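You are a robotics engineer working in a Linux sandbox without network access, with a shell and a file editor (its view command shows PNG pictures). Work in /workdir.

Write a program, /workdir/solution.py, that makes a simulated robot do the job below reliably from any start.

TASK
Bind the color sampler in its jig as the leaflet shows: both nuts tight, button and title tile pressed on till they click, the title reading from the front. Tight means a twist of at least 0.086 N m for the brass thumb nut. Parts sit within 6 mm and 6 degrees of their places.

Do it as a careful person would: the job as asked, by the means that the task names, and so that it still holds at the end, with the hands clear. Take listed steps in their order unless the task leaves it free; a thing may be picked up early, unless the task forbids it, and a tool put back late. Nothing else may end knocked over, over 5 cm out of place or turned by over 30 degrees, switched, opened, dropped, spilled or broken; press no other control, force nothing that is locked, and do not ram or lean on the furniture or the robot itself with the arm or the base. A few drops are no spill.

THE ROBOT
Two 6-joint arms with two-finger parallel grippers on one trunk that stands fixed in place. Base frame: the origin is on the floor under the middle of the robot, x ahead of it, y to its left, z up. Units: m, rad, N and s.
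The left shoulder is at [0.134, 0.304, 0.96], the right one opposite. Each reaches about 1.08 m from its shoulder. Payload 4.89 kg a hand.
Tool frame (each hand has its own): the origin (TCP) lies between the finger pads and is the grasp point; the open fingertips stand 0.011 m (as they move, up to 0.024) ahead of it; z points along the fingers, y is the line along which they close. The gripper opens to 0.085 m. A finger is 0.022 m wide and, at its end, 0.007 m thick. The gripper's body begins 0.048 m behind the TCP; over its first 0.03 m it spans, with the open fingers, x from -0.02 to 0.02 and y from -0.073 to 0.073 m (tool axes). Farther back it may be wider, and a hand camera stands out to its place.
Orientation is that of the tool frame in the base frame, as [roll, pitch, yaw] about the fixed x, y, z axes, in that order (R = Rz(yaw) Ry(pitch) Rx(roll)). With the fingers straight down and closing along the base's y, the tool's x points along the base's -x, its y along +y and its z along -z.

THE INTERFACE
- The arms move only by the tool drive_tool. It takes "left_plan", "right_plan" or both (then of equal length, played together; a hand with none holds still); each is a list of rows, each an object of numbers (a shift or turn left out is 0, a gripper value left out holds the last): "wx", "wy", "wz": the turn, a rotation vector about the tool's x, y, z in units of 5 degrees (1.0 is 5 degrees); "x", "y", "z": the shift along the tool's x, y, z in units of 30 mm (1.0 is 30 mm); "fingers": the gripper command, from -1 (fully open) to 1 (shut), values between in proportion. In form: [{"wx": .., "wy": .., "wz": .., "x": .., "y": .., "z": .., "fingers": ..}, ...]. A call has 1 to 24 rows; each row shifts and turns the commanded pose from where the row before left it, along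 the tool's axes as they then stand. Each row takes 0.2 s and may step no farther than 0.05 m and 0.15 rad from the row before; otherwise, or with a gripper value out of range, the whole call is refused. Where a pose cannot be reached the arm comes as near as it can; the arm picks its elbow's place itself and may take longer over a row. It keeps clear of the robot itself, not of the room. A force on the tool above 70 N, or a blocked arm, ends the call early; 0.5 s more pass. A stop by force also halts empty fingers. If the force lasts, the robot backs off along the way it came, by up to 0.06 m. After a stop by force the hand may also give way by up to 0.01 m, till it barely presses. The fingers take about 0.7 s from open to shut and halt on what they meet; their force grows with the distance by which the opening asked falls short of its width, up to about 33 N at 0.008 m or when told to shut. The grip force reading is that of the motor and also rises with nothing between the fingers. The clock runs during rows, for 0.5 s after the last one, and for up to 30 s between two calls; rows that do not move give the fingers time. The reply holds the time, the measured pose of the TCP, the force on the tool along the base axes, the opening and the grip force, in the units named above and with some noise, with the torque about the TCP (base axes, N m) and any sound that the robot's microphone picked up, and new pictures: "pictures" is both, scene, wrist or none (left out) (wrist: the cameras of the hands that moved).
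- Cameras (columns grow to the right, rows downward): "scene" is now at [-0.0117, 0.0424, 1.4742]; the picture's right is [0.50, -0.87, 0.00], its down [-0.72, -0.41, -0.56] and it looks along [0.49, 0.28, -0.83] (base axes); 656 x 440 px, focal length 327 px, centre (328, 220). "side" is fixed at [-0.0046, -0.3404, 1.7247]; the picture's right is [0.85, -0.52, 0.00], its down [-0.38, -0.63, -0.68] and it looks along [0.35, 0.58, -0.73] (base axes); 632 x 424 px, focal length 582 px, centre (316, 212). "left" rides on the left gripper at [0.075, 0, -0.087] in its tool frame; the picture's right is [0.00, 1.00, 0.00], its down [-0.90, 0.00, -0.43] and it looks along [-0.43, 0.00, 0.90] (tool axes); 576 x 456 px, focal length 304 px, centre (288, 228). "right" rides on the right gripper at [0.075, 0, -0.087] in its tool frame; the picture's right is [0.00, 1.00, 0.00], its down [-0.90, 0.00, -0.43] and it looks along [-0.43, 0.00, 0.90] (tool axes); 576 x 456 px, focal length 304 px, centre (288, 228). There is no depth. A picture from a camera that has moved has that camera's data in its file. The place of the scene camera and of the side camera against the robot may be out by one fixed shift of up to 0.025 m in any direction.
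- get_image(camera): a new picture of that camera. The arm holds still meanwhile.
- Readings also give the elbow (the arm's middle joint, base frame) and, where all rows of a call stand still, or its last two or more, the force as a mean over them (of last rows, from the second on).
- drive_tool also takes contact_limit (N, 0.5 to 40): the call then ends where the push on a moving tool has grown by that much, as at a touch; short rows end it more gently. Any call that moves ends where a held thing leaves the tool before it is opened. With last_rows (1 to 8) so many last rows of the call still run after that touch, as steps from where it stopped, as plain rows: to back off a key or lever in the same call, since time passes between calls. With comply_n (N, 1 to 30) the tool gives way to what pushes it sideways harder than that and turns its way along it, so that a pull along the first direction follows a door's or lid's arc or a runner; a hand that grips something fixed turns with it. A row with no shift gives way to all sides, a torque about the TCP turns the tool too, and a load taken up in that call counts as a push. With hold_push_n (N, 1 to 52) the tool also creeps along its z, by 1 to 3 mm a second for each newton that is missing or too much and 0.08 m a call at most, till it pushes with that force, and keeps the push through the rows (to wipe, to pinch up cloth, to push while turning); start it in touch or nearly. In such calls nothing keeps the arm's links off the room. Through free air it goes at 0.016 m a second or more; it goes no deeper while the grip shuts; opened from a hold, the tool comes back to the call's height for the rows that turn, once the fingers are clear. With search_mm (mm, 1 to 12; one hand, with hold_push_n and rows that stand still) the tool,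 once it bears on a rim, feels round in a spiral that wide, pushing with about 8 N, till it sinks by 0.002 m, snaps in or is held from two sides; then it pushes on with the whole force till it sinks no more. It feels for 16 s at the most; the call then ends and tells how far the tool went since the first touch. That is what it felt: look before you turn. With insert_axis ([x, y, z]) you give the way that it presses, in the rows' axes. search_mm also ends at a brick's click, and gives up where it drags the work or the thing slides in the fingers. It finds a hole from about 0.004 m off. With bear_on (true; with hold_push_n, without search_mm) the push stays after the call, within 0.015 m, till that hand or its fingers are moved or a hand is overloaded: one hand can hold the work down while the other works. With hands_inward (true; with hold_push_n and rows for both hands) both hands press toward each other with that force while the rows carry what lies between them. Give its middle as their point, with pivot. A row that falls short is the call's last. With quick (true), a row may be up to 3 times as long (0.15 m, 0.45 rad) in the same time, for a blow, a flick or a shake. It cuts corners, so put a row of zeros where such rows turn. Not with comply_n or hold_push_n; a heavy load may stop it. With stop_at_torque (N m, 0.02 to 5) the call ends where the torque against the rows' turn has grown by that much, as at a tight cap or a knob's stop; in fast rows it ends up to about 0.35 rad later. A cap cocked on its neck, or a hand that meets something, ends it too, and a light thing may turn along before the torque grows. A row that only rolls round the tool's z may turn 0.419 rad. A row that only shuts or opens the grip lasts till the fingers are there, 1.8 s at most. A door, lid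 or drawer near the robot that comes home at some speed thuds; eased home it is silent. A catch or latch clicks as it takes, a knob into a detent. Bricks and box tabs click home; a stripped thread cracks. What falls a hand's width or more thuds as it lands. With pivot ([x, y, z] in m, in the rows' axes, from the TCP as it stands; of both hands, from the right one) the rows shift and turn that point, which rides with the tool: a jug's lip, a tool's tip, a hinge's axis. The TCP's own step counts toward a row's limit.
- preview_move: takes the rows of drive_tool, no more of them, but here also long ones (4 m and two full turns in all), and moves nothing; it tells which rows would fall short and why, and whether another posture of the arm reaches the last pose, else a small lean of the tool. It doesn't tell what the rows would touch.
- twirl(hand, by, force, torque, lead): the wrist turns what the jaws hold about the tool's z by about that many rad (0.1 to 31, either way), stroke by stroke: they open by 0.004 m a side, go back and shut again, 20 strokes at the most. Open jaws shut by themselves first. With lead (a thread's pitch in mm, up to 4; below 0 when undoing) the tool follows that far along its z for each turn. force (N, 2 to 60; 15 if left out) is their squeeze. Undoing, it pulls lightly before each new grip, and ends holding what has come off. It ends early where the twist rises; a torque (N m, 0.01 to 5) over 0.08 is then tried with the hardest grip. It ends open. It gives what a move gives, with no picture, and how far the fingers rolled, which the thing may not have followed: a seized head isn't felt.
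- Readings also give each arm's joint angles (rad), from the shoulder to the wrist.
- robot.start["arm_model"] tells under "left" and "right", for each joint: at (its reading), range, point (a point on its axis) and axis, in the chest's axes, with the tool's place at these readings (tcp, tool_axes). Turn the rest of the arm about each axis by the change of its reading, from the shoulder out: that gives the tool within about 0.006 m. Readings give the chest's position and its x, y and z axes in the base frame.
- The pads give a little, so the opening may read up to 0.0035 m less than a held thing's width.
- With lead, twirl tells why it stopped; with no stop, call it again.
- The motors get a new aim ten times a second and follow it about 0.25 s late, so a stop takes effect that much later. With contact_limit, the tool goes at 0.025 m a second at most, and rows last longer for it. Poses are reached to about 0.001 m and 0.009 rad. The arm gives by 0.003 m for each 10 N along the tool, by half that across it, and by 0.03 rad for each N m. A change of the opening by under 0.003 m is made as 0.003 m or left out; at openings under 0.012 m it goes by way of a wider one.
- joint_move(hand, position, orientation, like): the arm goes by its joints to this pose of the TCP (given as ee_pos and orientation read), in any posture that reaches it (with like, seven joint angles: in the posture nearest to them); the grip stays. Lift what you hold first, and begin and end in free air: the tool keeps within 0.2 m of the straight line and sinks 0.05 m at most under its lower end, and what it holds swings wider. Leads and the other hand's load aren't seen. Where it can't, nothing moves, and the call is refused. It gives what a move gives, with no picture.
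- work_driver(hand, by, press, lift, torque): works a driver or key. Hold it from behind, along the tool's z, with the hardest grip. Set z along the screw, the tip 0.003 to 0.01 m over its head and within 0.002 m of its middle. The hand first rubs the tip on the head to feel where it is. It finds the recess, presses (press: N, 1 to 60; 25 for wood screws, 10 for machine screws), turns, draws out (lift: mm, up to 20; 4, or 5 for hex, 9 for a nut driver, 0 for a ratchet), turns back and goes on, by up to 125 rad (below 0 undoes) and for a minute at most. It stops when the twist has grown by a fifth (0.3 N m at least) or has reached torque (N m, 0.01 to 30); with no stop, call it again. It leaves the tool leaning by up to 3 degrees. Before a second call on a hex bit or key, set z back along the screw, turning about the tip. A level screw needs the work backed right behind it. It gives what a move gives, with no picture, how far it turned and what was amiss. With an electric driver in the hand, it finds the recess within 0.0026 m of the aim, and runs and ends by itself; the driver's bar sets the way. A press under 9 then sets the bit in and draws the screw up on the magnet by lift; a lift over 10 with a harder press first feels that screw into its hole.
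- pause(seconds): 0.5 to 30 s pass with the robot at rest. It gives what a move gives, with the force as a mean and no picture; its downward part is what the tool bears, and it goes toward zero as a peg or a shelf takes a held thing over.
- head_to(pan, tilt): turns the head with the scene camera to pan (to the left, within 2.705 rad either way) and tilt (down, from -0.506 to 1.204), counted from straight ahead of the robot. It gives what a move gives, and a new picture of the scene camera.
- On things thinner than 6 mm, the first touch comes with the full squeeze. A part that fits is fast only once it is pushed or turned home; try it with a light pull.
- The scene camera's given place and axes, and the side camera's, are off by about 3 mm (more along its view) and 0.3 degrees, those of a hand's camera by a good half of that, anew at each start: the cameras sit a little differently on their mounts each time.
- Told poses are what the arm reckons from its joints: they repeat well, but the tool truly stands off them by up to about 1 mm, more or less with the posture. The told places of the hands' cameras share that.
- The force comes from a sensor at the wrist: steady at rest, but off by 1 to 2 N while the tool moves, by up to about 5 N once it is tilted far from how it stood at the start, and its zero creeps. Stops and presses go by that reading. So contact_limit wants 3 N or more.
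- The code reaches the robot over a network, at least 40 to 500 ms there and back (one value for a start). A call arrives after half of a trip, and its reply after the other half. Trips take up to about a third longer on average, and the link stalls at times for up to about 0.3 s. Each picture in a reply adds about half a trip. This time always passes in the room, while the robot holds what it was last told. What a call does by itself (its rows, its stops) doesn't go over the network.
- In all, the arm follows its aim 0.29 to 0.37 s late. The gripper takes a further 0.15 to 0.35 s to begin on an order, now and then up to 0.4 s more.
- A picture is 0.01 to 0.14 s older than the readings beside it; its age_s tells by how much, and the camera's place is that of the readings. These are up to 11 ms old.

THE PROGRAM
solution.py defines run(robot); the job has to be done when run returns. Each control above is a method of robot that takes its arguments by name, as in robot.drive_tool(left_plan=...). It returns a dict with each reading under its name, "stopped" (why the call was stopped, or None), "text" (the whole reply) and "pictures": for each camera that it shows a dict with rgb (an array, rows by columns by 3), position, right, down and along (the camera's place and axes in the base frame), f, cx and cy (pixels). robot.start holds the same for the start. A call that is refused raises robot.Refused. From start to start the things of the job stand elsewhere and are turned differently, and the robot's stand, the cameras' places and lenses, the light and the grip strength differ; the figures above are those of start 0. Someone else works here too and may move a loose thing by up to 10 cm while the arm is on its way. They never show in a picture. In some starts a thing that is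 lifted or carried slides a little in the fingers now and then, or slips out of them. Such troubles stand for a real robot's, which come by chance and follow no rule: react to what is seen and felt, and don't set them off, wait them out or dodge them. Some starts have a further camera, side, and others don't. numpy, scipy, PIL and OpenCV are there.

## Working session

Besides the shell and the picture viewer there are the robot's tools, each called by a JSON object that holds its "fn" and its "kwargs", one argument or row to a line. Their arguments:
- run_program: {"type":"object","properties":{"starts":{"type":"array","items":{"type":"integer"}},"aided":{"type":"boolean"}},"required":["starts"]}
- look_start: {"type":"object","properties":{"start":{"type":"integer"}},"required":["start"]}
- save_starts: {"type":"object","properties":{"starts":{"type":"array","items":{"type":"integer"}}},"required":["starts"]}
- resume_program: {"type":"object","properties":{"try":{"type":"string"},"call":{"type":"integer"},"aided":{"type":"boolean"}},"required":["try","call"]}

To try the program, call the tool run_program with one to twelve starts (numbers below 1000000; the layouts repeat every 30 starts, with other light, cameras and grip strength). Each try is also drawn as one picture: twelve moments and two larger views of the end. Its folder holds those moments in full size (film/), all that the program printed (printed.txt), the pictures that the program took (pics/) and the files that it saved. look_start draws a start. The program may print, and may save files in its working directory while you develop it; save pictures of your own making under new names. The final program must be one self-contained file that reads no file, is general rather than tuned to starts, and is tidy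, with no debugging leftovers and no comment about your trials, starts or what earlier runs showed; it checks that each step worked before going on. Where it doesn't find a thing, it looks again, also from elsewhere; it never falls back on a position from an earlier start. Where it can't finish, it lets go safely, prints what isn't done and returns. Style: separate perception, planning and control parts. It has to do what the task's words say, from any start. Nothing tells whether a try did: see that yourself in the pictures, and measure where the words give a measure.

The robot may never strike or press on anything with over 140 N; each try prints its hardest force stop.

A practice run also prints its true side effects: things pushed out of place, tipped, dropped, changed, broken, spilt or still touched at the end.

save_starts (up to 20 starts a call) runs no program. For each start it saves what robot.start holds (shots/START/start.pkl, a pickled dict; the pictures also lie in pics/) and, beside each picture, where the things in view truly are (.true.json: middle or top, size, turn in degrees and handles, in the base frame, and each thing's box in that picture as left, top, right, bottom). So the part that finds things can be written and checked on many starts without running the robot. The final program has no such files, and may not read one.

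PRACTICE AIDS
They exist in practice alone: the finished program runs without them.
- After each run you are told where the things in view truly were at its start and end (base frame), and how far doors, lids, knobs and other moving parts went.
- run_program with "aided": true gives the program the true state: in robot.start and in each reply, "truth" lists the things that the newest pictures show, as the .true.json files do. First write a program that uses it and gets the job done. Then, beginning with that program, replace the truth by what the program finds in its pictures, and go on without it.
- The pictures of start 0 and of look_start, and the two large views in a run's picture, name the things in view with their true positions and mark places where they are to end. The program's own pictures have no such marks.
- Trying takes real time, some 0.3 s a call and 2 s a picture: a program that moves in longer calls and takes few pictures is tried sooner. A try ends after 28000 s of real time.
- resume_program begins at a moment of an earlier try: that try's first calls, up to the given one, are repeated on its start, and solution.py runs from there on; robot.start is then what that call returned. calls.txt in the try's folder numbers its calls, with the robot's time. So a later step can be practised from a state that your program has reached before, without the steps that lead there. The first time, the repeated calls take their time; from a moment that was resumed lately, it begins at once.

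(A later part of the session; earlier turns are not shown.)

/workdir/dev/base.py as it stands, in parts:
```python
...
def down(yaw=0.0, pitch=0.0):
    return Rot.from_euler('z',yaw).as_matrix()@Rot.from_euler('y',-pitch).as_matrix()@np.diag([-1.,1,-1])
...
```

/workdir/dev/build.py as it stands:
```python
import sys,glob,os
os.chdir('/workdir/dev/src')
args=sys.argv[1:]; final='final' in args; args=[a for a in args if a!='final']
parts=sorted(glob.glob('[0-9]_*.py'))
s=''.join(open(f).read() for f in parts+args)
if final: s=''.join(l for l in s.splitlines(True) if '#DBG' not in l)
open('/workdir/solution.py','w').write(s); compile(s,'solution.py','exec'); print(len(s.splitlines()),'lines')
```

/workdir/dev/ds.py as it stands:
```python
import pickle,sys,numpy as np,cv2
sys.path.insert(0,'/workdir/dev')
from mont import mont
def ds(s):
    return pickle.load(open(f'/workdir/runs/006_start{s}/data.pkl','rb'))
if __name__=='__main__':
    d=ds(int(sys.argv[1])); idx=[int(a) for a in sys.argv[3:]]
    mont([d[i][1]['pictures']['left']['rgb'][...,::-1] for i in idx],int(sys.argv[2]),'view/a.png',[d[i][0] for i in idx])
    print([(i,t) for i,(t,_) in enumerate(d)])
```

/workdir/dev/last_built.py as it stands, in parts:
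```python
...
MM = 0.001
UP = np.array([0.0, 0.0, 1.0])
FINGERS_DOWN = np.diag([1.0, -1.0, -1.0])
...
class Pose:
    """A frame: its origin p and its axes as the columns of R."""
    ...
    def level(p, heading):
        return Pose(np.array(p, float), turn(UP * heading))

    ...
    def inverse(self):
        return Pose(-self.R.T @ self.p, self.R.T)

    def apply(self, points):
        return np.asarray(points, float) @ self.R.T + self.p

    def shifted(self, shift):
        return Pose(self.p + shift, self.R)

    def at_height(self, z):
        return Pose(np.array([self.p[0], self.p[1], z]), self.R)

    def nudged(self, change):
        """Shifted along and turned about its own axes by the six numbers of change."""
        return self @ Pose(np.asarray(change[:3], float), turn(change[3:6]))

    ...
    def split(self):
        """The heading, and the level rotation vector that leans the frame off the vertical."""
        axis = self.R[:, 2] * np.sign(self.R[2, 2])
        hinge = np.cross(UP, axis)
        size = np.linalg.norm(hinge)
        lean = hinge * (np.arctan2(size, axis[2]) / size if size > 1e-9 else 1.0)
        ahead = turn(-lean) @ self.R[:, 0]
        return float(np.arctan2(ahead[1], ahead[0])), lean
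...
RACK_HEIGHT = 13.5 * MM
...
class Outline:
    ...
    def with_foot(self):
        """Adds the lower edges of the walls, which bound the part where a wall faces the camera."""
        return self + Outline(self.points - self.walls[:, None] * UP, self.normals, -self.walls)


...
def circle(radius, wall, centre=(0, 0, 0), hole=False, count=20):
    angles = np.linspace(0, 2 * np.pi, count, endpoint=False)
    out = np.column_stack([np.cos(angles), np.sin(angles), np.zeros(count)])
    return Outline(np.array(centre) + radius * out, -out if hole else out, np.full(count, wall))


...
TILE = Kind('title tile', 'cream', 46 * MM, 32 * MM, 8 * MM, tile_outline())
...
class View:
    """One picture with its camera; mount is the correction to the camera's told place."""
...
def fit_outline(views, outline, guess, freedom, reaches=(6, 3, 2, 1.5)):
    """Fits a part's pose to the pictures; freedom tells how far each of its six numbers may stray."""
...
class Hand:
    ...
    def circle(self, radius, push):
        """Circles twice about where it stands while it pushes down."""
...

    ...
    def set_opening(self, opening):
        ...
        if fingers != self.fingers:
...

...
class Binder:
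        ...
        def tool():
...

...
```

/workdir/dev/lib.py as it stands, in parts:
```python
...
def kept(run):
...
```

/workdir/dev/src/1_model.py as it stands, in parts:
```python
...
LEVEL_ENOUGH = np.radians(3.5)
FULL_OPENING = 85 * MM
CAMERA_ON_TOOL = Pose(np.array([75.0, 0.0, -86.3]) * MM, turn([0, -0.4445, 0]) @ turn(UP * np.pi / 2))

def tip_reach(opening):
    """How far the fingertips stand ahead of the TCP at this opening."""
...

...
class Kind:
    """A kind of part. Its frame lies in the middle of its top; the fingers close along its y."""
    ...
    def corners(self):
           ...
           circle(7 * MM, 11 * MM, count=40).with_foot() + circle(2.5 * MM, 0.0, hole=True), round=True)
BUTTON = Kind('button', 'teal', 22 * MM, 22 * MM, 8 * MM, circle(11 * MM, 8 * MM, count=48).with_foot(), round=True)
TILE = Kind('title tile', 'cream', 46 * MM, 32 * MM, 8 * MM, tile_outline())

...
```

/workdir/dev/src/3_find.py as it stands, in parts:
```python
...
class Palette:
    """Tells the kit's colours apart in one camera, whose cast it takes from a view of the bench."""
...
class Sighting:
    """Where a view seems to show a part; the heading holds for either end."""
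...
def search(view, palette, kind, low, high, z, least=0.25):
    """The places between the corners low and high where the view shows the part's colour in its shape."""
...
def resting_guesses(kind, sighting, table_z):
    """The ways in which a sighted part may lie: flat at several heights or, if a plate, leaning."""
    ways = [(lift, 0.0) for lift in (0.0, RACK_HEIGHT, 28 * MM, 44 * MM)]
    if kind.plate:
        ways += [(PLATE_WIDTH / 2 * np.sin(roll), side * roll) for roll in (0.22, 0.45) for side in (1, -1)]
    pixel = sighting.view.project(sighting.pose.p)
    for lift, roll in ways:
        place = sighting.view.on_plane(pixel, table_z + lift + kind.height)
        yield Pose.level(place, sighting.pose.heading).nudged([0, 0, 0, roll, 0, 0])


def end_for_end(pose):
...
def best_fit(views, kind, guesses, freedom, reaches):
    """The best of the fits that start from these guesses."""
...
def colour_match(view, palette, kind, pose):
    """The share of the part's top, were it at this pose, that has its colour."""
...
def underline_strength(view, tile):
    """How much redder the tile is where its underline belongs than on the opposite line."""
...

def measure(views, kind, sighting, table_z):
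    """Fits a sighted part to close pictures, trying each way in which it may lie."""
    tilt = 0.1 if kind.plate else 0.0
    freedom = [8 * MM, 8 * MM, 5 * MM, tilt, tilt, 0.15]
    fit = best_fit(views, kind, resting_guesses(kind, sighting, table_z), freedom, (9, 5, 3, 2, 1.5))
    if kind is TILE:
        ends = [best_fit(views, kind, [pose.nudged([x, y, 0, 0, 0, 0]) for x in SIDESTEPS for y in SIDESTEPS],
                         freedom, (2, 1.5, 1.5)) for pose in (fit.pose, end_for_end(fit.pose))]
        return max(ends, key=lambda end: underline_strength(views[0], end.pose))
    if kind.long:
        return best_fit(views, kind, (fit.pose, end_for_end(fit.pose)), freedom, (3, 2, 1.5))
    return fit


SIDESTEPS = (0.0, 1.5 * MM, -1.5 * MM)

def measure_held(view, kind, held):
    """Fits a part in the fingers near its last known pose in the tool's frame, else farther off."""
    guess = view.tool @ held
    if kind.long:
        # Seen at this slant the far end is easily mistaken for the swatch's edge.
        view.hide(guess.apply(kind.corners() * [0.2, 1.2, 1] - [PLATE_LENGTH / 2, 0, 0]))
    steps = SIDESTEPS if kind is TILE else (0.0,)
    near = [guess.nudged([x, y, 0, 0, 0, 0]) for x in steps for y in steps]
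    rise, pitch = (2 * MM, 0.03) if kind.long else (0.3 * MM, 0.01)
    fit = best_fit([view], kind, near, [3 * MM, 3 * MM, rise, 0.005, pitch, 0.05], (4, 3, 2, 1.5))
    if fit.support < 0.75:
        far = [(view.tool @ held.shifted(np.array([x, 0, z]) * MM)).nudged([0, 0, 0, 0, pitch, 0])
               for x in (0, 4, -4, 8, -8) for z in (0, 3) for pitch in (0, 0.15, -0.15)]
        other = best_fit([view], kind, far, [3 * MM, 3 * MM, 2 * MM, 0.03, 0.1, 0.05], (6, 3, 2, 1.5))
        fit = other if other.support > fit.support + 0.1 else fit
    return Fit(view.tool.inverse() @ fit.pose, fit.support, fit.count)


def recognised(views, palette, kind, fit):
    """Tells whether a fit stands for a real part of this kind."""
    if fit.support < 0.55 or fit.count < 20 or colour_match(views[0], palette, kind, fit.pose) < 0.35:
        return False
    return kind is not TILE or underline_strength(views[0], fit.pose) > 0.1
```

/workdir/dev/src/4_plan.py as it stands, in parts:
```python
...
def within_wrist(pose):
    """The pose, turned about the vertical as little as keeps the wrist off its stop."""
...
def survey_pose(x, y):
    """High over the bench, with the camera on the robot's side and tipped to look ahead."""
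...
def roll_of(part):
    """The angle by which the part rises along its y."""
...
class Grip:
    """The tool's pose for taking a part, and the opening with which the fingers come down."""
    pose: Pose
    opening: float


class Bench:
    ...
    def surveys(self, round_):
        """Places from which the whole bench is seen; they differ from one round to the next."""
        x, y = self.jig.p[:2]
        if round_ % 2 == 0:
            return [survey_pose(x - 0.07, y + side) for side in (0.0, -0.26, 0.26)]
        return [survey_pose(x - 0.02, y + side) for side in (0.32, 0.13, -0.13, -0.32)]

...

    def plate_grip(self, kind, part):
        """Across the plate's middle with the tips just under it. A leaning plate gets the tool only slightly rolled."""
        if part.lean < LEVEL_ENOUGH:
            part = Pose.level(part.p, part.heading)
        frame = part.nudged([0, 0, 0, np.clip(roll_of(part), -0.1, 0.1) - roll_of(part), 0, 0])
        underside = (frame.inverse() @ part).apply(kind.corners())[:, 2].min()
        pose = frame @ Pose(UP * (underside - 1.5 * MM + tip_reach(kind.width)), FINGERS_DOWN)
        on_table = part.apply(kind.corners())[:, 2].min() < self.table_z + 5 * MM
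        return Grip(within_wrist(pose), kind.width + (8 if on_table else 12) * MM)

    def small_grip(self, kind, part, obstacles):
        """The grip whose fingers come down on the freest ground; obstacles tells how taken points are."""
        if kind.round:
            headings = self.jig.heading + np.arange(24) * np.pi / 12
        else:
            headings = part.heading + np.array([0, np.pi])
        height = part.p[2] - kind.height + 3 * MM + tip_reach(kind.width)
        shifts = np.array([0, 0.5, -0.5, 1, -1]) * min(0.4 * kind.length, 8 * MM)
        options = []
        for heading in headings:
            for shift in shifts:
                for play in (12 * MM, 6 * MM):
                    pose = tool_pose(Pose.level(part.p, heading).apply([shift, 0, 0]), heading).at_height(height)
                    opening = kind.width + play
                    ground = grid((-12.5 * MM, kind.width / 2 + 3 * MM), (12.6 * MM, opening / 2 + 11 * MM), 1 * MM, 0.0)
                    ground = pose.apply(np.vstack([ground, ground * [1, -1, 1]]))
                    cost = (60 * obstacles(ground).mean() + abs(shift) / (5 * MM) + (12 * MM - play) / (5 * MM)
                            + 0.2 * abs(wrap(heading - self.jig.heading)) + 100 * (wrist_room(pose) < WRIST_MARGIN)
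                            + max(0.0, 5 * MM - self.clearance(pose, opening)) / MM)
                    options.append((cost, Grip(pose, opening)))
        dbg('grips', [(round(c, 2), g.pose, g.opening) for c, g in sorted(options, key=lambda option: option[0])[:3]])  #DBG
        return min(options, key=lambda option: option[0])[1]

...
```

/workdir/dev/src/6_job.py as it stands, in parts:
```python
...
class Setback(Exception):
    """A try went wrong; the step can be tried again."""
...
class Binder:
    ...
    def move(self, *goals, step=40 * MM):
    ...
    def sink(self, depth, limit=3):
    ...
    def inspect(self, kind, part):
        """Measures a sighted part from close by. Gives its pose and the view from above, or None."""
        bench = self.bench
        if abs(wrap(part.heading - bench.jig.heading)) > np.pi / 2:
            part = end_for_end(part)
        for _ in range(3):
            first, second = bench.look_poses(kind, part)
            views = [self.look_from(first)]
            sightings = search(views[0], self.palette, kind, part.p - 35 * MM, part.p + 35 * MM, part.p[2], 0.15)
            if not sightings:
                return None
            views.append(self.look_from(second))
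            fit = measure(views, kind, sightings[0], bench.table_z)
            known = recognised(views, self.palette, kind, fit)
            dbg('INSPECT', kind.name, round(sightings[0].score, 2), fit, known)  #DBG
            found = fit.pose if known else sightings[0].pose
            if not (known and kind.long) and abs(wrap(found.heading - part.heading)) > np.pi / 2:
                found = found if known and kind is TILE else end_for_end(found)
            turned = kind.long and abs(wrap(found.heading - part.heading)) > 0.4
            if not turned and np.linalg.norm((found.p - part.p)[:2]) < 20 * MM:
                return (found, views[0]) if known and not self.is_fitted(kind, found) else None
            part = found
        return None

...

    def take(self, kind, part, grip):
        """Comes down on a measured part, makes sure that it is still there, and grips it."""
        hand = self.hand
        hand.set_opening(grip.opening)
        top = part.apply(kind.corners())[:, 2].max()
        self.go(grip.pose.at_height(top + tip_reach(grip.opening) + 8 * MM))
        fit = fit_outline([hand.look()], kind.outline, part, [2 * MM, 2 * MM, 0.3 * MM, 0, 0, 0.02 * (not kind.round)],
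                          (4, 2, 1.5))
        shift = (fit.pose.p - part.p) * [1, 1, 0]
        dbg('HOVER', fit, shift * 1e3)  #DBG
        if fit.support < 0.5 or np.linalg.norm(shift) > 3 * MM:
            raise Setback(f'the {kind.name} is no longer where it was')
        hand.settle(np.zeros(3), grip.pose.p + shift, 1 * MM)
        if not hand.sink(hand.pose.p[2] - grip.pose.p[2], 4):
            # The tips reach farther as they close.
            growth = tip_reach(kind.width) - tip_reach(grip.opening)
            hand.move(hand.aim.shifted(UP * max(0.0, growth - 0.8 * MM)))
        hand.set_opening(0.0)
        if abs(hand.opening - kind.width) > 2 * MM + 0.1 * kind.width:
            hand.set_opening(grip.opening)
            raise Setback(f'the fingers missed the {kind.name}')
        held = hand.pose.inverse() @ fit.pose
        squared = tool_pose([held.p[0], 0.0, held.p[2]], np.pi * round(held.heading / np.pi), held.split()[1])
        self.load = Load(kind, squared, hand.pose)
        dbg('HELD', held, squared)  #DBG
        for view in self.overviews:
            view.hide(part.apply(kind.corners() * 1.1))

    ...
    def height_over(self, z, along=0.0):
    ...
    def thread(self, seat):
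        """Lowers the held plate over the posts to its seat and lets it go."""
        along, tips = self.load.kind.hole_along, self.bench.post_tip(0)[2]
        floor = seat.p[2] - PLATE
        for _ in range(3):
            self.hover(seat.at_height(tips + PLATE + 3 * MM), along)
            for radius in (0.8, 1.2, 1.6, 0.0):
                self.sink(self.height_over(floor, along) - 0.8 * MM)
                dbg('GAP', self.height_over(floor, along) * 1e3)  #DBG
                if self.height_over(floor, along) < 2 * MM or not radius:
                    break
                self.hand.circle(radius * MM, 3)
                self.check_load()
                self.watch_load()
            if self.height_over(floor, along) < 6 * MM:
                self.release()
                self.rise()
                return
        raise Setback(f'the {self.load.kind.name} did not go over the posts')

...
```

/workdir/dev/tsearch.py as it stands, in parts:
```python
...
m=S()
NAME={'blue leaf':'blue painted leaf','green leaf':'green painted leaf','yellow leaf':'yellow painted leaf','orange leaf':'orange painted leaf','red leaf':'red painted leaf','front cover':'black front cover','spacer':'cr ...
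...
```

```bash
cd /workdir && python3 - <<'EOF'
import re
f='dev/src/3_find.py'; s=open(f).read()
old=s[s.index('def measure(views'):s.index('def measure_held')]
new='''def sidesteps(pose):
    """Starts for fits among close, parallel edges."""
    steps = (0.0, 1.5 * MM, -1.5 * MM)
    return [pose.nudged([x, y, 0, 0, 0, 0]) for x in steps for y in steps]


def measure_plate(views, kind, sighting, table_z):
    freedom = [8 * MM, 8 * MM, 5 * MM, 0.1, 0.1, 0.15]
    fit = None
    for _ in range(3):
        guesses = list(resting_guesses(kind, sighting, table_z))
        fit = best_fit(views, kind, ([fit.pose] if fit else []) + guesses, freedom, (9, 5, 3, 2, 1.5))
        if kind.long:
            fit = best_fit(views, kind, (fit.pose, end_for_end(fit.pose)), freedom, (5, 3, 2, 1.5))
        if fit.support > 0.85:
            break
        sighting = Sighting(fit.pose, sighting.score, sighting.view)
    return fit


def measure_small(views, kind, sighting, table_z):
    freedom = [3 * MM, 3 * MM, 1.5 * MM, 0.0, 0.0, 0.15]
    reaches = (3, 2, 1.5) if kind.round else (6, 3, 2, 1.5)
    guesses = [guess for pose in resting_guesses(kind, sighting, table_z) for guess in sidesteps(pose)]
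    fit = best_fit(views, kind, guesses, freedom, reaches)
    if kind is TILE:
        ends = [best_fit(views, kind, sidesteps(pose), freedom, (2, 1.5, 1.5))
                for pose in (fit.pose, end_for_end(fit.pose))]
        return max(ends, key=lambda end: underline_strength(views[0], end.pose))
    return fit


def measure(views, kind, sighting, table_z):
    """Fits a sighted part to close pictures, trying each way in which it may lie."""
    return (measure_plate if kind.plate else measure_small)(views, kind, sighting, table_z)


'''
s=s.replace(old,new)
s=s.replace('''    steps = SIDESTEPS if kind is TILE else (0.0,)
    near = [guess.nudged([x, y, 0, 0, 0, 0]) for x in steps for y in steps]
''','''    near = sidesteps(guess) if kind is TILE else [guess]
''')
s=s.replace('''    ways = [(lift, 0.0) for lift in (0.0, RACK_HEIGHT, 28 * MM, 44 * MM)]
''','''    ways = [(lift, 0.0) for lift in (0.0, 7 * MM, RACK_HEIGHT, 28 * MM, 44 * MM)]
''')
open(f,'w').write(s)
EOF
cat > dev/tinsp.py <<'EOF'
import sys,re,time; sys.path.insert(0,'/workdir/dev')
from tsearch import *
K={k.name:k for k in kinds}
def cases(run):
    L=open(f'/workdir/runs/{run}/log.txt').read().splitlines(); v=-1; out=[]; jig=None
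    for l in L:
        if l.startswith('  view'): v=int(l.split()[1])
        if l.startswith('JIG'): jig=np.array(re.findall(r'<\[([^\]]*)\]',l)[1].split(),float)*1e-3
        if l.startswith('INSPECT'):
            n=re.match(r'INSPECT (.*?) [\d.]+ Fit',l).group(1); p=np.array(re.search(r'<\[([^\]]*)\]',l).group(1).split(),float)*1e-3
            out.append((n,p,v,float(re.search(r'support=([\d.]+)',l).group(1))))
    return jig,out
def load(run):
    k=[o for t,o in kept(run) if t=='view']
    V=lambda i:m.View(k[i][0],k[i][4],k[i][3])
    v0=V(0); y=v0.tool.p[1]
    return k,V,m.Palette(v0,(0.28,y-.25),(0.6,y+.25))
if __name__=='__main__':
  names=sys.argv[1].split(',')
  for run in sys.argv[2:]:
    k,V,pal=load(run); jig,cs=cases(run); cnt={}
    for n,p,v,sup in cs:
        if names!=['all'] and not any(a in n for a in names): continue
        cnt[n]=cnt.get(n,0)+1
        if cnt[n]>5: continue
        kind=K[n]; views=[V(v-1),V(v)]; t0=time.time()
        z=jig[2]-0.012+kind.height+(0.0135 if kind.plate else 0)
        s=m.search(views[0],pal,kind,p-.035,p+.035,z,0.15)
        if not s: print(run,n,'none'); continue
        f=m.measure(views,kind,s[0],jig[2]-0.012); ok=m.recognised(views,pal,kind,f)
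        tr=[t for t in (k[v][5] or []) if t['name']==NAME[n]]
        t=min(tr,key=lambda t:np.linalg.norm(f.pose.p[:2]-t['centre'][:2])) if tr else None
        print(run[-7:],v,n,f.pose,f'sup {f.support:.2f} (was {sup:.2f})',ok,((f.pose.p-t['centre'])[:2]*1e3).round(0) if t else None,t and t['tilt'],f'{time.time()-t0:.1f}s')
EOF
python3 dev/tinsp.py all 015_start35 015_start36 015_start37 > /tmp/a.txt & python3 dev/tinsp.py all 015_start40 015_start44 015_start57 > /tmp/b.txt; wait; cat /tmp/a.txt /tmp/b.txt
```

```text
start35 9 yellow leaf <[322.43 575.67 754.99] h93.07 lean[ -0.01 -24.86]> sup 0.99 (was 0.68) True [ 0. -1.] 25 0.6s
start35 17 red leaf <[545.22 599.5  757.09] h90.70 lean[ 0.6  -0.24]> sup 0.93 (was 0.93) True [ 0. -0.] 0 0.4s
start35 24 spacer <[434.72 143.61 769.2 ] h34.97 lean[ 3.64 -5.22]> sup 0.59 (was 0.57) True [ 78. -53.] 0 0.5s
start35 32 spacer <[360.2  255.57 757.6 ] h80.52 lean[ 1.84 -1.35]> sup 0.75 (was 0.75) True [ 0. -1.] 0 0.5s
start35 40 nut <[482.52 459.32 751.03] h90.00 lean[0. 0.]> sup 0.76 (was 0.76) True [ 1. -1.] 0 0.4s
start35 44 nut <[410.47 471.55 750.91] h90.00 lean[0. 0.]> sup 0.80 (was 0.80) True [ 0. -0.] 0 0.4s
start35 48 button <[563.26 275.84 748.14] h90.00 lean[0. 0.]> sup 0.66 (was 0.67) True [ 0. -1.] 0 0.4s
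start35 52 title tile <[430.23 138.88 748.77] h125.30 lean[0. 0.]> sup 0.71 (was 0.71) True [ 0. -1.] 0 1.1s
start36 9 green leaf <[323.1   42.82 755.64] h89.48 lean[  0.06 -28.16]> sup 0.97 (was 0.59) True [ 0. -0.] 28 0.8s
start36 11 green leaf <[323.12  42.89 754.56] h89.10 lean[  0.52 -28.36]> sup 0.90 (was 0.90) True [ 0. -0.] 28 0.4s
start36 13 green leaf <[323.24  42.63 755.09] h89.54 lean[ -0.07 -28.09]> sup 0.93 (was 0.72) True [ 0. -0.] 28 0.6s
start36 20 red leaf <[544.34 598.8  756.65] h90.10 lean[0.49 0.27]> sup 0.95 (was 0.95) True [-1. -1.] 0 0.4s
start36 28 spacer <[447.3  155.19 749.42] h39.02 lean[13.15 20.56]> sup 0.57 (was 0.50) True [ 84. -50.] 0 0.6s
start36 30 spacer <[452.02 148.47 748.11] h43.99 lean[ 2.97 -6.06]> sup 0.58 (was 0.53) True [ 89. -57.] 0 0.6s
015_start36 spacer none
start36 35 spacer <[593.74 233.6  756.66] h168.68 lean[-20.54  -1.16]> sup 0.50 (was 0.40) False [231.  29.] 0 0.6s
start36 40 spacer <[359.29 314.39 756.43] h90.24 lean[ 1.35 -1.12]> sup 0.96 (was 0.96) True [-1. -1.] 0 0.3s
start36 47 nut <[563.18 365.8  750.81] h90.00 lean[0. 0.]> sup 0.89 (was 0.89) True [-1. -0.] 0 0.4s
start36 51 nut <[491.01 454.49 751.03] h90.00 lean[0. 0.]> sup 0.88 (was 0.87) True [ 0. -1.] 0 0.4s
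start36 55 button <[521.36 185.98 746.97] h90.00 lean[0. 0.]> sup 0.80 (was 0.48) True [-1. -1.] 0 0.4s
start36 61 button <[521.28 186.1  746.92] h90.00 lean[0. 0.]> sup 0.79 (was 0.79) True [-1. -1.] 0 0.4s
start36 65 title tile <[450.85 155.65 747.68] h-46.67 lean[0. 0.]> sup 0.97 (was 0.97) True [-0. -0.] 0 1.1s
start37 9 red leaf <[625.12 589.23 742.47] h83.85 lean[ 0.1  -0.11]> sup 0.99 (was 0.99) True [0. 0.] 0 0.4s
start37 16 red leaf <[626.9  589.71 742.3 ] h83.89 lean[ 0.07 -0.39]> sup 0.99 (was 0.98) True [ 1. -0.] 0 0.4s
start37 23 spacer <[458.51 165.92 750.7 ] h92.48 lean[  1.22 -24.49]> sup 0.49 (was 0.48) False [ 99. -39.] 0 0.6s
start37 25 spacer <[454.29 164.42 757.76] h91.26 lean[-0.25 27.45]> sup 0.59 (was 0.56) True [ 94. -41.] 0 0.6s
start37 33 spacer <[360.2  370.34 757.29] h89.92 lean[ 0.51 -0.51]> sup 0.97 (was 0.97) True [0. 0.] 0 0.3s
start37 40 nut <[548.57 373.01 751.52] h90.00 lean[0. 0.]> sup 0.94 (was 0.94) True [1. 0.] 0 0.4s
start37 44 nut <[422.09 484.79 751.8 ] h90.00 lean[0. 0.]> sup 0.96 (was 0.96) True [0. 1.] 0 0.4s
start37 48 button <[529.42 185.68 747.64] h90.00 lean[0. 0.]> sup 0.86 (was 0.50) True [ 0. -0.] 0 0.4s
start37 54 button <[529.39 185.78 747.51] h90.00 lean[0. 0.]> sup 0.81 (was 0.52) True [ 0. -0.] 0 0.4s
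start37 59 button <[529.22 185.65 747.42] h90.00 lean[0. 0.]> sup 0.86 (was 0.45) True [ 0. -0.] 0 0.4s
start37 65 button <[529.52 185.48 747.31] h90.00 lean[0. 0.]> sup 0.88 (was 0.51) True [ 1. -1.] 0 0.4s
start37 70 button <[529.28 185.25 746.47] h90.00 lean[0. 0.]> sup 0.89 (was 0.53) True [ 0. -1.] 0 0.4s
start40 9 red leaf <[601.2  630.15 752.55] h108.11 lean[ 0.08 11.86]> sup 0.97 (was 0.97) True [-1.  0.] 12 0.4s
start40 12 red leaf <[546.97 612.92 757.93] h107.81 lean[-0.1   3.09]> sup 0.96 (was 0.96) True [-1. -0.] 3 0.4s
start40 19 red leaf <[551.7  614.58 756.43] h108.02 lean[0.29 0.24]> sup 0.99 (was 0.99) True [-0. -0.] 0 0.4s
start40 26 spacer <[365.87 251.1  756.49] h88.43 lean[1.73 0.05]> sup 0.98 (was 0.98) True [-1.  0.] 0 0.3s
start40 28 spacer <[365.97 251.39 756.58] h88.49 lean[ 0.24 -0.19]> sup 1.00 (was 1.00) True [-1.  0.] 0 0.3s
start40 35 nut <[418.24 432.6  750.46] h90.00 lean[0. 0.]> sup 0.92 (was 0.89) True [-1. -0.] 0 0.4s
start40 39 nut <[388.51 474.48 750.12] h90.00 lean[0. 0.]> sup 0.91 (was 0.90) True [-0.  0.] 0 0.4s
start40 43 button <[472.06 144.8  747.84] h90.00 lean[0. 0.]> sup 0.84 (was 0.60) True [-1. -0.] 0 0.4s
start40 49 button <[472.63 143.87 744.85] h90.00 lean[0. 0.]> sup 0.88 (was 0.50) True [-0. -1.] 0 0.4s
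start40 55 button <[472.48 144.13 746.18] h90.00 lean[0. 0.]> sup 0.85 (was 0.44) True [-1. -1.] 0 0.4s
start40 60 button <[472.62 143.95 745.61] h90.00 lean[0. 0.]> sup 0.89 (was 0.54) True [-0. -1.] 0 0.4s
start40 66 button <[472.5  144.02 746.21] h90.00 lean[0. 0.]> sup 0.79 (was 0.43) True [-0. -1.] 0 0.4s
start44 9 red leaf <[587.42 622.69 755.28] h99.75 lean[ 0.07 18.97]> sup 0.97 (was 0.97) True [ 0. -0.] 19 0.4s
start44 12 red leaf <[548.64 616.11 755.93] h98.98 lean[ 0.33 -0.25]> sup 0.97 (was 0.97) True [1. 0.] 0 0.4s
start44 19 spacer <[362.38 377.58 756.63] h90.76 lean[ 0.39 -1.17]> sup 0.95 (was 0.95) True [0. 1.] 0 0.3s
start44 28 spacer <[380.85 377.43 754.26] h90.05 lean[ 0.94 24.39]> sup 0.95 (was 0.95) True [ 2. -1.] 24 0.3s
start44 36 spacer <[373.5  377.69 756.46] h90.36 lean[ 0.89 -0.4 ]> sup 0.97 (was 0.97) True [ 1. -0.] 0 0.3s
start44 44 nut <[560.79 333.24 750.1 ] h90.00 lean[0. 0.]> sup 0.89 (was 0.90) True [1. 0.] 0 0.4s
start44 48 nut <[455.01 457.19 750.31] h90.00 lean[0. 0.]> sup 0.92 (was 0.92) True [1. 0.] 0 0.4s
start44 52 button <[576.1  174.95 746.44] h90.00 lean[0. 0.]> sup 0.81 (was 0.53) True [ 1. -1.] 0 0.4s
start44 58 button <[576.   175.12 746.4 ] h90.00 lean[0. 0.]> sup 0.83 (was 0.41) True [ 1. -1.] 0 0.4s
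start44 63 button <[576.07 175.02 745.97] h90.00 lean[0. 0.]> sup 0.84 (was 0.83) True [ 1. -1.] 0 0.4s
start44 67 title tile <[432.28 156.32 747.95] h77.15 lean[0. 0.]> sup 0.99 (was 0.99) True [1. 0.] 0 1.2s
start57 9 red leaf <[641.35 557.97 742.12] h75.45 lean[-0.39 -1.13]> sup 0.98 (was 0.98) True [1. 1.] 0 0.4s
start57 16 spacer <[361.53 210.72 756.79] h90.22 lean[ 2.36 -0.48]> sup 0.98 (was 0.98) True [2. 1.] 0 0.3s
start57 25 nut <[422.28 416.91 751.47] h90.00 lean[0. 0.]> sup 0.92 (was 0.92) True [1. 1.] 0 0.4s
start57 29 nut <[564.88 386.31 750.16] h90.00 lean[0. 0.]> sup 0.97 (was 0.97) True [2. 1.] 0 0.4s
start57 33 button <[519.27 113.24 747.05] h90.00 lean[0. 0.]> sup 0.82 (was 0.48) True [2. 0.] 0 0.4s
start57 39 button <[519.14 113.03 746.52] h90.00 lean[0. 0.]> sup 0.84 (was 0.46) True [2. 0.] 0 0.4s
start57 44 button <[519.11 113.72 747.71] h90.00 lean[0. 0.]> sup 0.85 (was 0.72) True [2. 1.] 0 0.4s
start57 48 title tile <[447.9  128.19 748.03] h109.16 lean[0. 0.]> sup 0.99 (was 0.99) True [2. 1.] 0 1.1s
```

```bash
cd /workdir && python3 - <<'EOF'
def sub(f,a,b):
    s=open(f).read(); assert s.count(a)==1,(f,a,s.count(a)); open(f,'w').write(s.replace(a,b))
f='dev/src/3_find.py'
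sub(f,'''    fit = best_fit(views, kind, guesses, freedom, reaches)
    if kind is TILE:
''','''    fit = best_fit(views, kind, guesses, freedom, reaches)
    if abs(fit.pose.p[2] - kind.height - table_z) < 4 * MM:
        freedom[2] = 0.0
        fit = best_fit(views, kind, [fit.pose.at_height(table_z + kind.height)], freedom, (3, 2, 1.5))
    if kind is TILE:
''')
sub(f,'''    if fit.support < 0.55 or fit.count < 20 or colour_match(views[0], palette, kind, fit.pose) < 0.35:
        return False
''','''    if fit.support < (0.64 if kind.plate else 0.55) or fit.count < 20:
        return False
    if colour_match(views[0], palette, kind, fit.pose) < 0.35:
        return False
''')
f='dev/src/4_plan.py'
sub(f,'''    """The tool's pose for taking a part, and the opening with which the fingers come down."""
    pose: Pose
    opening: float
''','''    """The tool's pose for taking a part, the part's width between the fingers and their opening on the way down."""
    pose: Pose
    width: float
    opening: float
''')
sub(f,"[survey_pose(x - 0.02, y + side) for side in (0.32, 0.13, -0.13, -0.32)]","[survey_pose(x - 0.11, y + side) for side in (0.32, 0.13, -0.13, -0.32)]")
s=open(f).read()
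old=s[s.index('    def plate_grip'):s.index('    def small_grip')]
sub(f,old,'''    def plate_grip(self, kind, part):
        """Across the plate's middle with the tips well under it. For a leaning plate the tool rolls only slightly."""
        frame = part.nudged([0, 0, 0, np.clip(roll_of(part), -0.1, 0.1) - roll_of(part), 0, 0])
        _, across, up = (frame.inverse() @ part).apply(kind.corners()).T
        width = np.ptp(across)
        middle = [0.0, (across.min() + across.max()) / 2, up.min() - GRIP_DEPTH + tip_reach(width)]
        on_table = part.apply(kind.corners())[:, 2].min() < self.table_z + 5 * MM
        return Grip(within_wrist(frame @ Pose(np.array(middle), FINGERS_DOWN)), width,
                    width + (8 if on_table else 12) * MM)

''')
sub(f,"options.append((cost, Grip(pose, opening)))","options.append((cost, Grip(pose, kind.width, opening)))")
sub('dev/src/1_model.py',"FULL_OPENING = 85 * MM\n","FULL_OPENING, GRIP_DEPTH = 85 * MM, 4 * MM\n")
f='dev/src/6_job.py'
s=open(f).read()
old=s[s.index("        if not hand.sink(hand.pose.p[2] - grip.pose.p[2], 4):"):s.index("        held = hand.pose.inverse() @ fit.pose")]
sub(f,old,'''        self.close_on(kind, grip)
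''')
sub(f,'''    def take(self, kind, part, grip):''','''    def close_on(self, kind, grip):
        """Goes down round the part and shuts the fingers in two stages, as their tips reach farther while closing."""
        hand, narrow = self.hand, grip.width + 4 * MM
        growth = tip_reach(narrow) - tip_reach(grip.opening)
        if not hand.sink(hand.pose.p[2] - grip.pose.p[2], 4) and growth > 1 * MM:
            hand.move(hand.aim.shifted(UP * growth))
        if grip.opening - narrow > 3 * MM:
            hand.set_opening(narrow)
        if hand.pose.p[2] - grip.pose.p[2] > 1.2 * MM:
            hand.sink(hand.pose.p[2] - grip.pose.p[2], 4, 0.8 * MM)
        hand.set_opening(0.0)
        if abs(hand.opening - grip.width) > 2 * MM + 0.05 * grip.width:
            hand.set_opening(grip.opening)
            raise Setback(f'the fingers missed the {kind.name}')

    def take(self, kind, part, grip):''')
sub(f,'''            if not turned and np.linalg.norm((found.p - part.p)[:2]) < 20 * MM:
''','''            if not turned and np.linalg.norm((found.p - part.p)[:2]) < 20 * MM:
                found = Pose.level(found.p, found.heading) if found.lean < LEVEL_ENOUGH else found
''')
sub(f,'''                if self.height_over(floor, along) < 2 * MM or not radius:''','''                if self.height_over(floor, along) < GRIP_DEPTH + 1.5 * MM or not radius:''')
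sub(f,'''            if self.height_over(floor, along) < 6 * MM:''','''            if self.height_over(floor, along) < GRIP_DEPTH + 4 * MM:''')
EOF
python3 dev/build.py && python3 dev/tinsp.py button,nut,tile 015_start35 015_start40 015_start44 | cut -c1-150
```

```text
1338 lines
start35 40 nut <[482.51 459.33 751.07] h90.00 lean[0. 0.]> sup 0.76 (was 0.76) True [ 1. -1.] 0 0.5s
start35 44 nut <[410.45 471.59 751.07] h90.00 lean[0. 0.]> sup 0.81 (was 0.80) True [ 0. -0.] 0 0.4s
start35 48 button <[563.27 275.82 748.07] h90.00 lean[0. 0.]> sup 0.66 (was 0.67) True [ 0. -1.] 0 0.4s
start35 52 title tile <[430.3  138.83 748.07] h125.34 lean[0. 0.]> sup 0.69 (was 0.71) True [ 0. -1.] 0 1.2s
start40 35 nut <[418.23 432.62 750.59] h90.00 lean[0. 0.]> sup 0.91 (was 0.89) True [-1. -0.] 0 0.4s
start40 39 nut <[388.5  474.61 750.59] h90.00 lean[0. 0.]> sup 0.90 (was 0.90) True [-0.  1.] 0 0.4s
start40 43 button <[472.07 144.74 747.59] h90.00 lean[0. 0.]> sup 0.85 (was 0.60) True [-1. -0.] 0 0.4s
start40 49 button <[472.66 144.62 747.59] h90.00 lean[0. 0.]> sup 0.64 (was 0.50) True [-0. -0.] 0 0.4s
start40 55 button <[472.45 144.67 747.59] h90.00 lean[0. 0.]> sup 0.64 (was 0.44) True [-1. -0.] 0 0.4s
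start40 60 button <[472.62 144.58 747.59] h90.00 lean[0. 0.]> sup 0.66 (was 0.54) True [-0. -0.] 0 0.4s
start40 66 button <[472.48 144.53 747.59] h90.00 lean[0. 0.]> sup 0.72 (was 0.43) True [-1. -0.] 0 0.4s
start44 44 nut <[560.78 333.36 750.58] h90.00 lean[0. 0.]> sup 0.89 (was 0.90) True [1. 0.] 0 0.4s
start44 48 nut <[455.01 457.25 750.58] h90.00 lean[0. 0.]> sup 0.91 (was 0.92) True [1. 0.] 0 0.4s
start44 52 button <[576.12 175.26 747.58] h90.00 lean[0. 0.]> sup 0.77 (was 0.53) True [ 1. -1.] 0 0.4s
start44 58 button <[575.89 175.56 747.58] h90.00 lean[0. 0.]> sup 0.74 (was 0.41) True [ 1. -0.] 0 0.4s
start44 63 button <[576.04 175.59 747.58] h90.00 lean[0. 0.]> sup 0.75 (was 0.83) True [ 1. -0.] 0 0.4s
start44 67 title tile <[432.27 156.27 747.58] h77.14 lean[0. 0.]> sup 0.97 (was 0.99) True [1. 0.] 0 1.3s
```

```bash
cd /workdir && cat > dev/tbut.py <<'EOF'
import sys; sys.path.insert(0,'/workdir/dev')
from tinsp import *
MM=1e-3; D=[]
for run in ['015_start%d'%s for s in (35,36,37,40,44,57)]:
    k,V,pal=load(run); jig,cs=cases(run)
    for n,p,v,sup in [c for c in cs if c[0]=='button'][:3]:
        views=[V(v-1),V(v)]; s=m.search(views[0],pal,m.BUTTON,p-.035,p+.035,jig[2]-.004,0.15)
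        D.append((views,m.measure(views,m.BUTTON,s[0],jig[2]-0.012).pose))
for drop in (0,0.5,1,1.5,2,2.5):
  for r in (10.9,11.1):
    o=m.circle(r*MM,(8-drop)*MM,(0,0,-drop*MM),count=48).with_foot()
    F=[m.fit_outline(v,o,p,[3*MM,3*MM,0,0,0,0],(3,2,1.5)) for v,p in D]
    G=[m.fit_outline(v,o,p,[3*MM,3*MM,3*MM,0,0,0],(3,2,1.5)) for v,p in D]
    print(drop,r,np.mean([f.support for f in F]).round(3),np.min([f.support for f in F]).round(2),'dz',np.mean([g.pose.p[2]-p.p[2] for g,(v,p) in zip(G,D)]).round(4),np.std([g.pose.p[2]-p.p[2] for g,(v,p) in zip(G,D)]).round(4))
EOF
python3 dev/tbut.py
```

```text
0 10.9 0.809 0.66 dz -0.0006 0.0008
0 11.1 0.694 0.57 dz -0.0012 0.0007
0.5 10.9 0.824 0.66 dz -0.0002 0.0008
0.5 11.1 0.722 0.65 dz -0.0009 0.0007
1 10.9 0.817 0.59 dz 0.0002 0.0009
1 11.1 0.751 0.63 dz -0.0005 0.0007
1.5 10.9 0.797 0.58 dz 0.0005 0.0009
1.5 11.1 0.763 0.62 dz -0.0002 0.0008
2 10.9 0.754 0.56 dz 0.0004 0.0011
2 11.1 0.756 0.56 dz -0.0001 0.0009
2.5 10.9 0.726 0.55 dz -0.0002 0.0012
2.5 11.1 0.731 0.6 dz -0.0002 0.0009
```

```bash
cd /workdir && python3 - <<'EOF'
f='dev/src/1_model.py'; s=open(f).read()
a="BUTTON = Kind('button', 'teal', 22 * MM, 22 * MM, 8 * MM, circle(11 * MM, 8 * MM, count=48).with_foot(), round=True)"
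assert a in s
s=s.replace(a,"""BUTTON = Kind('button', 'teal', 22 * MM, 22 * MM, 8 * MM,
              circle(10.85 * MM, 7.3 * MM, (0, 0, -0.7 * MM), count=48).with_foot(), round=True)""")
open(f,'w').write(s)
EOF
python3 dev/build.py
```

```text
1339 lines
```

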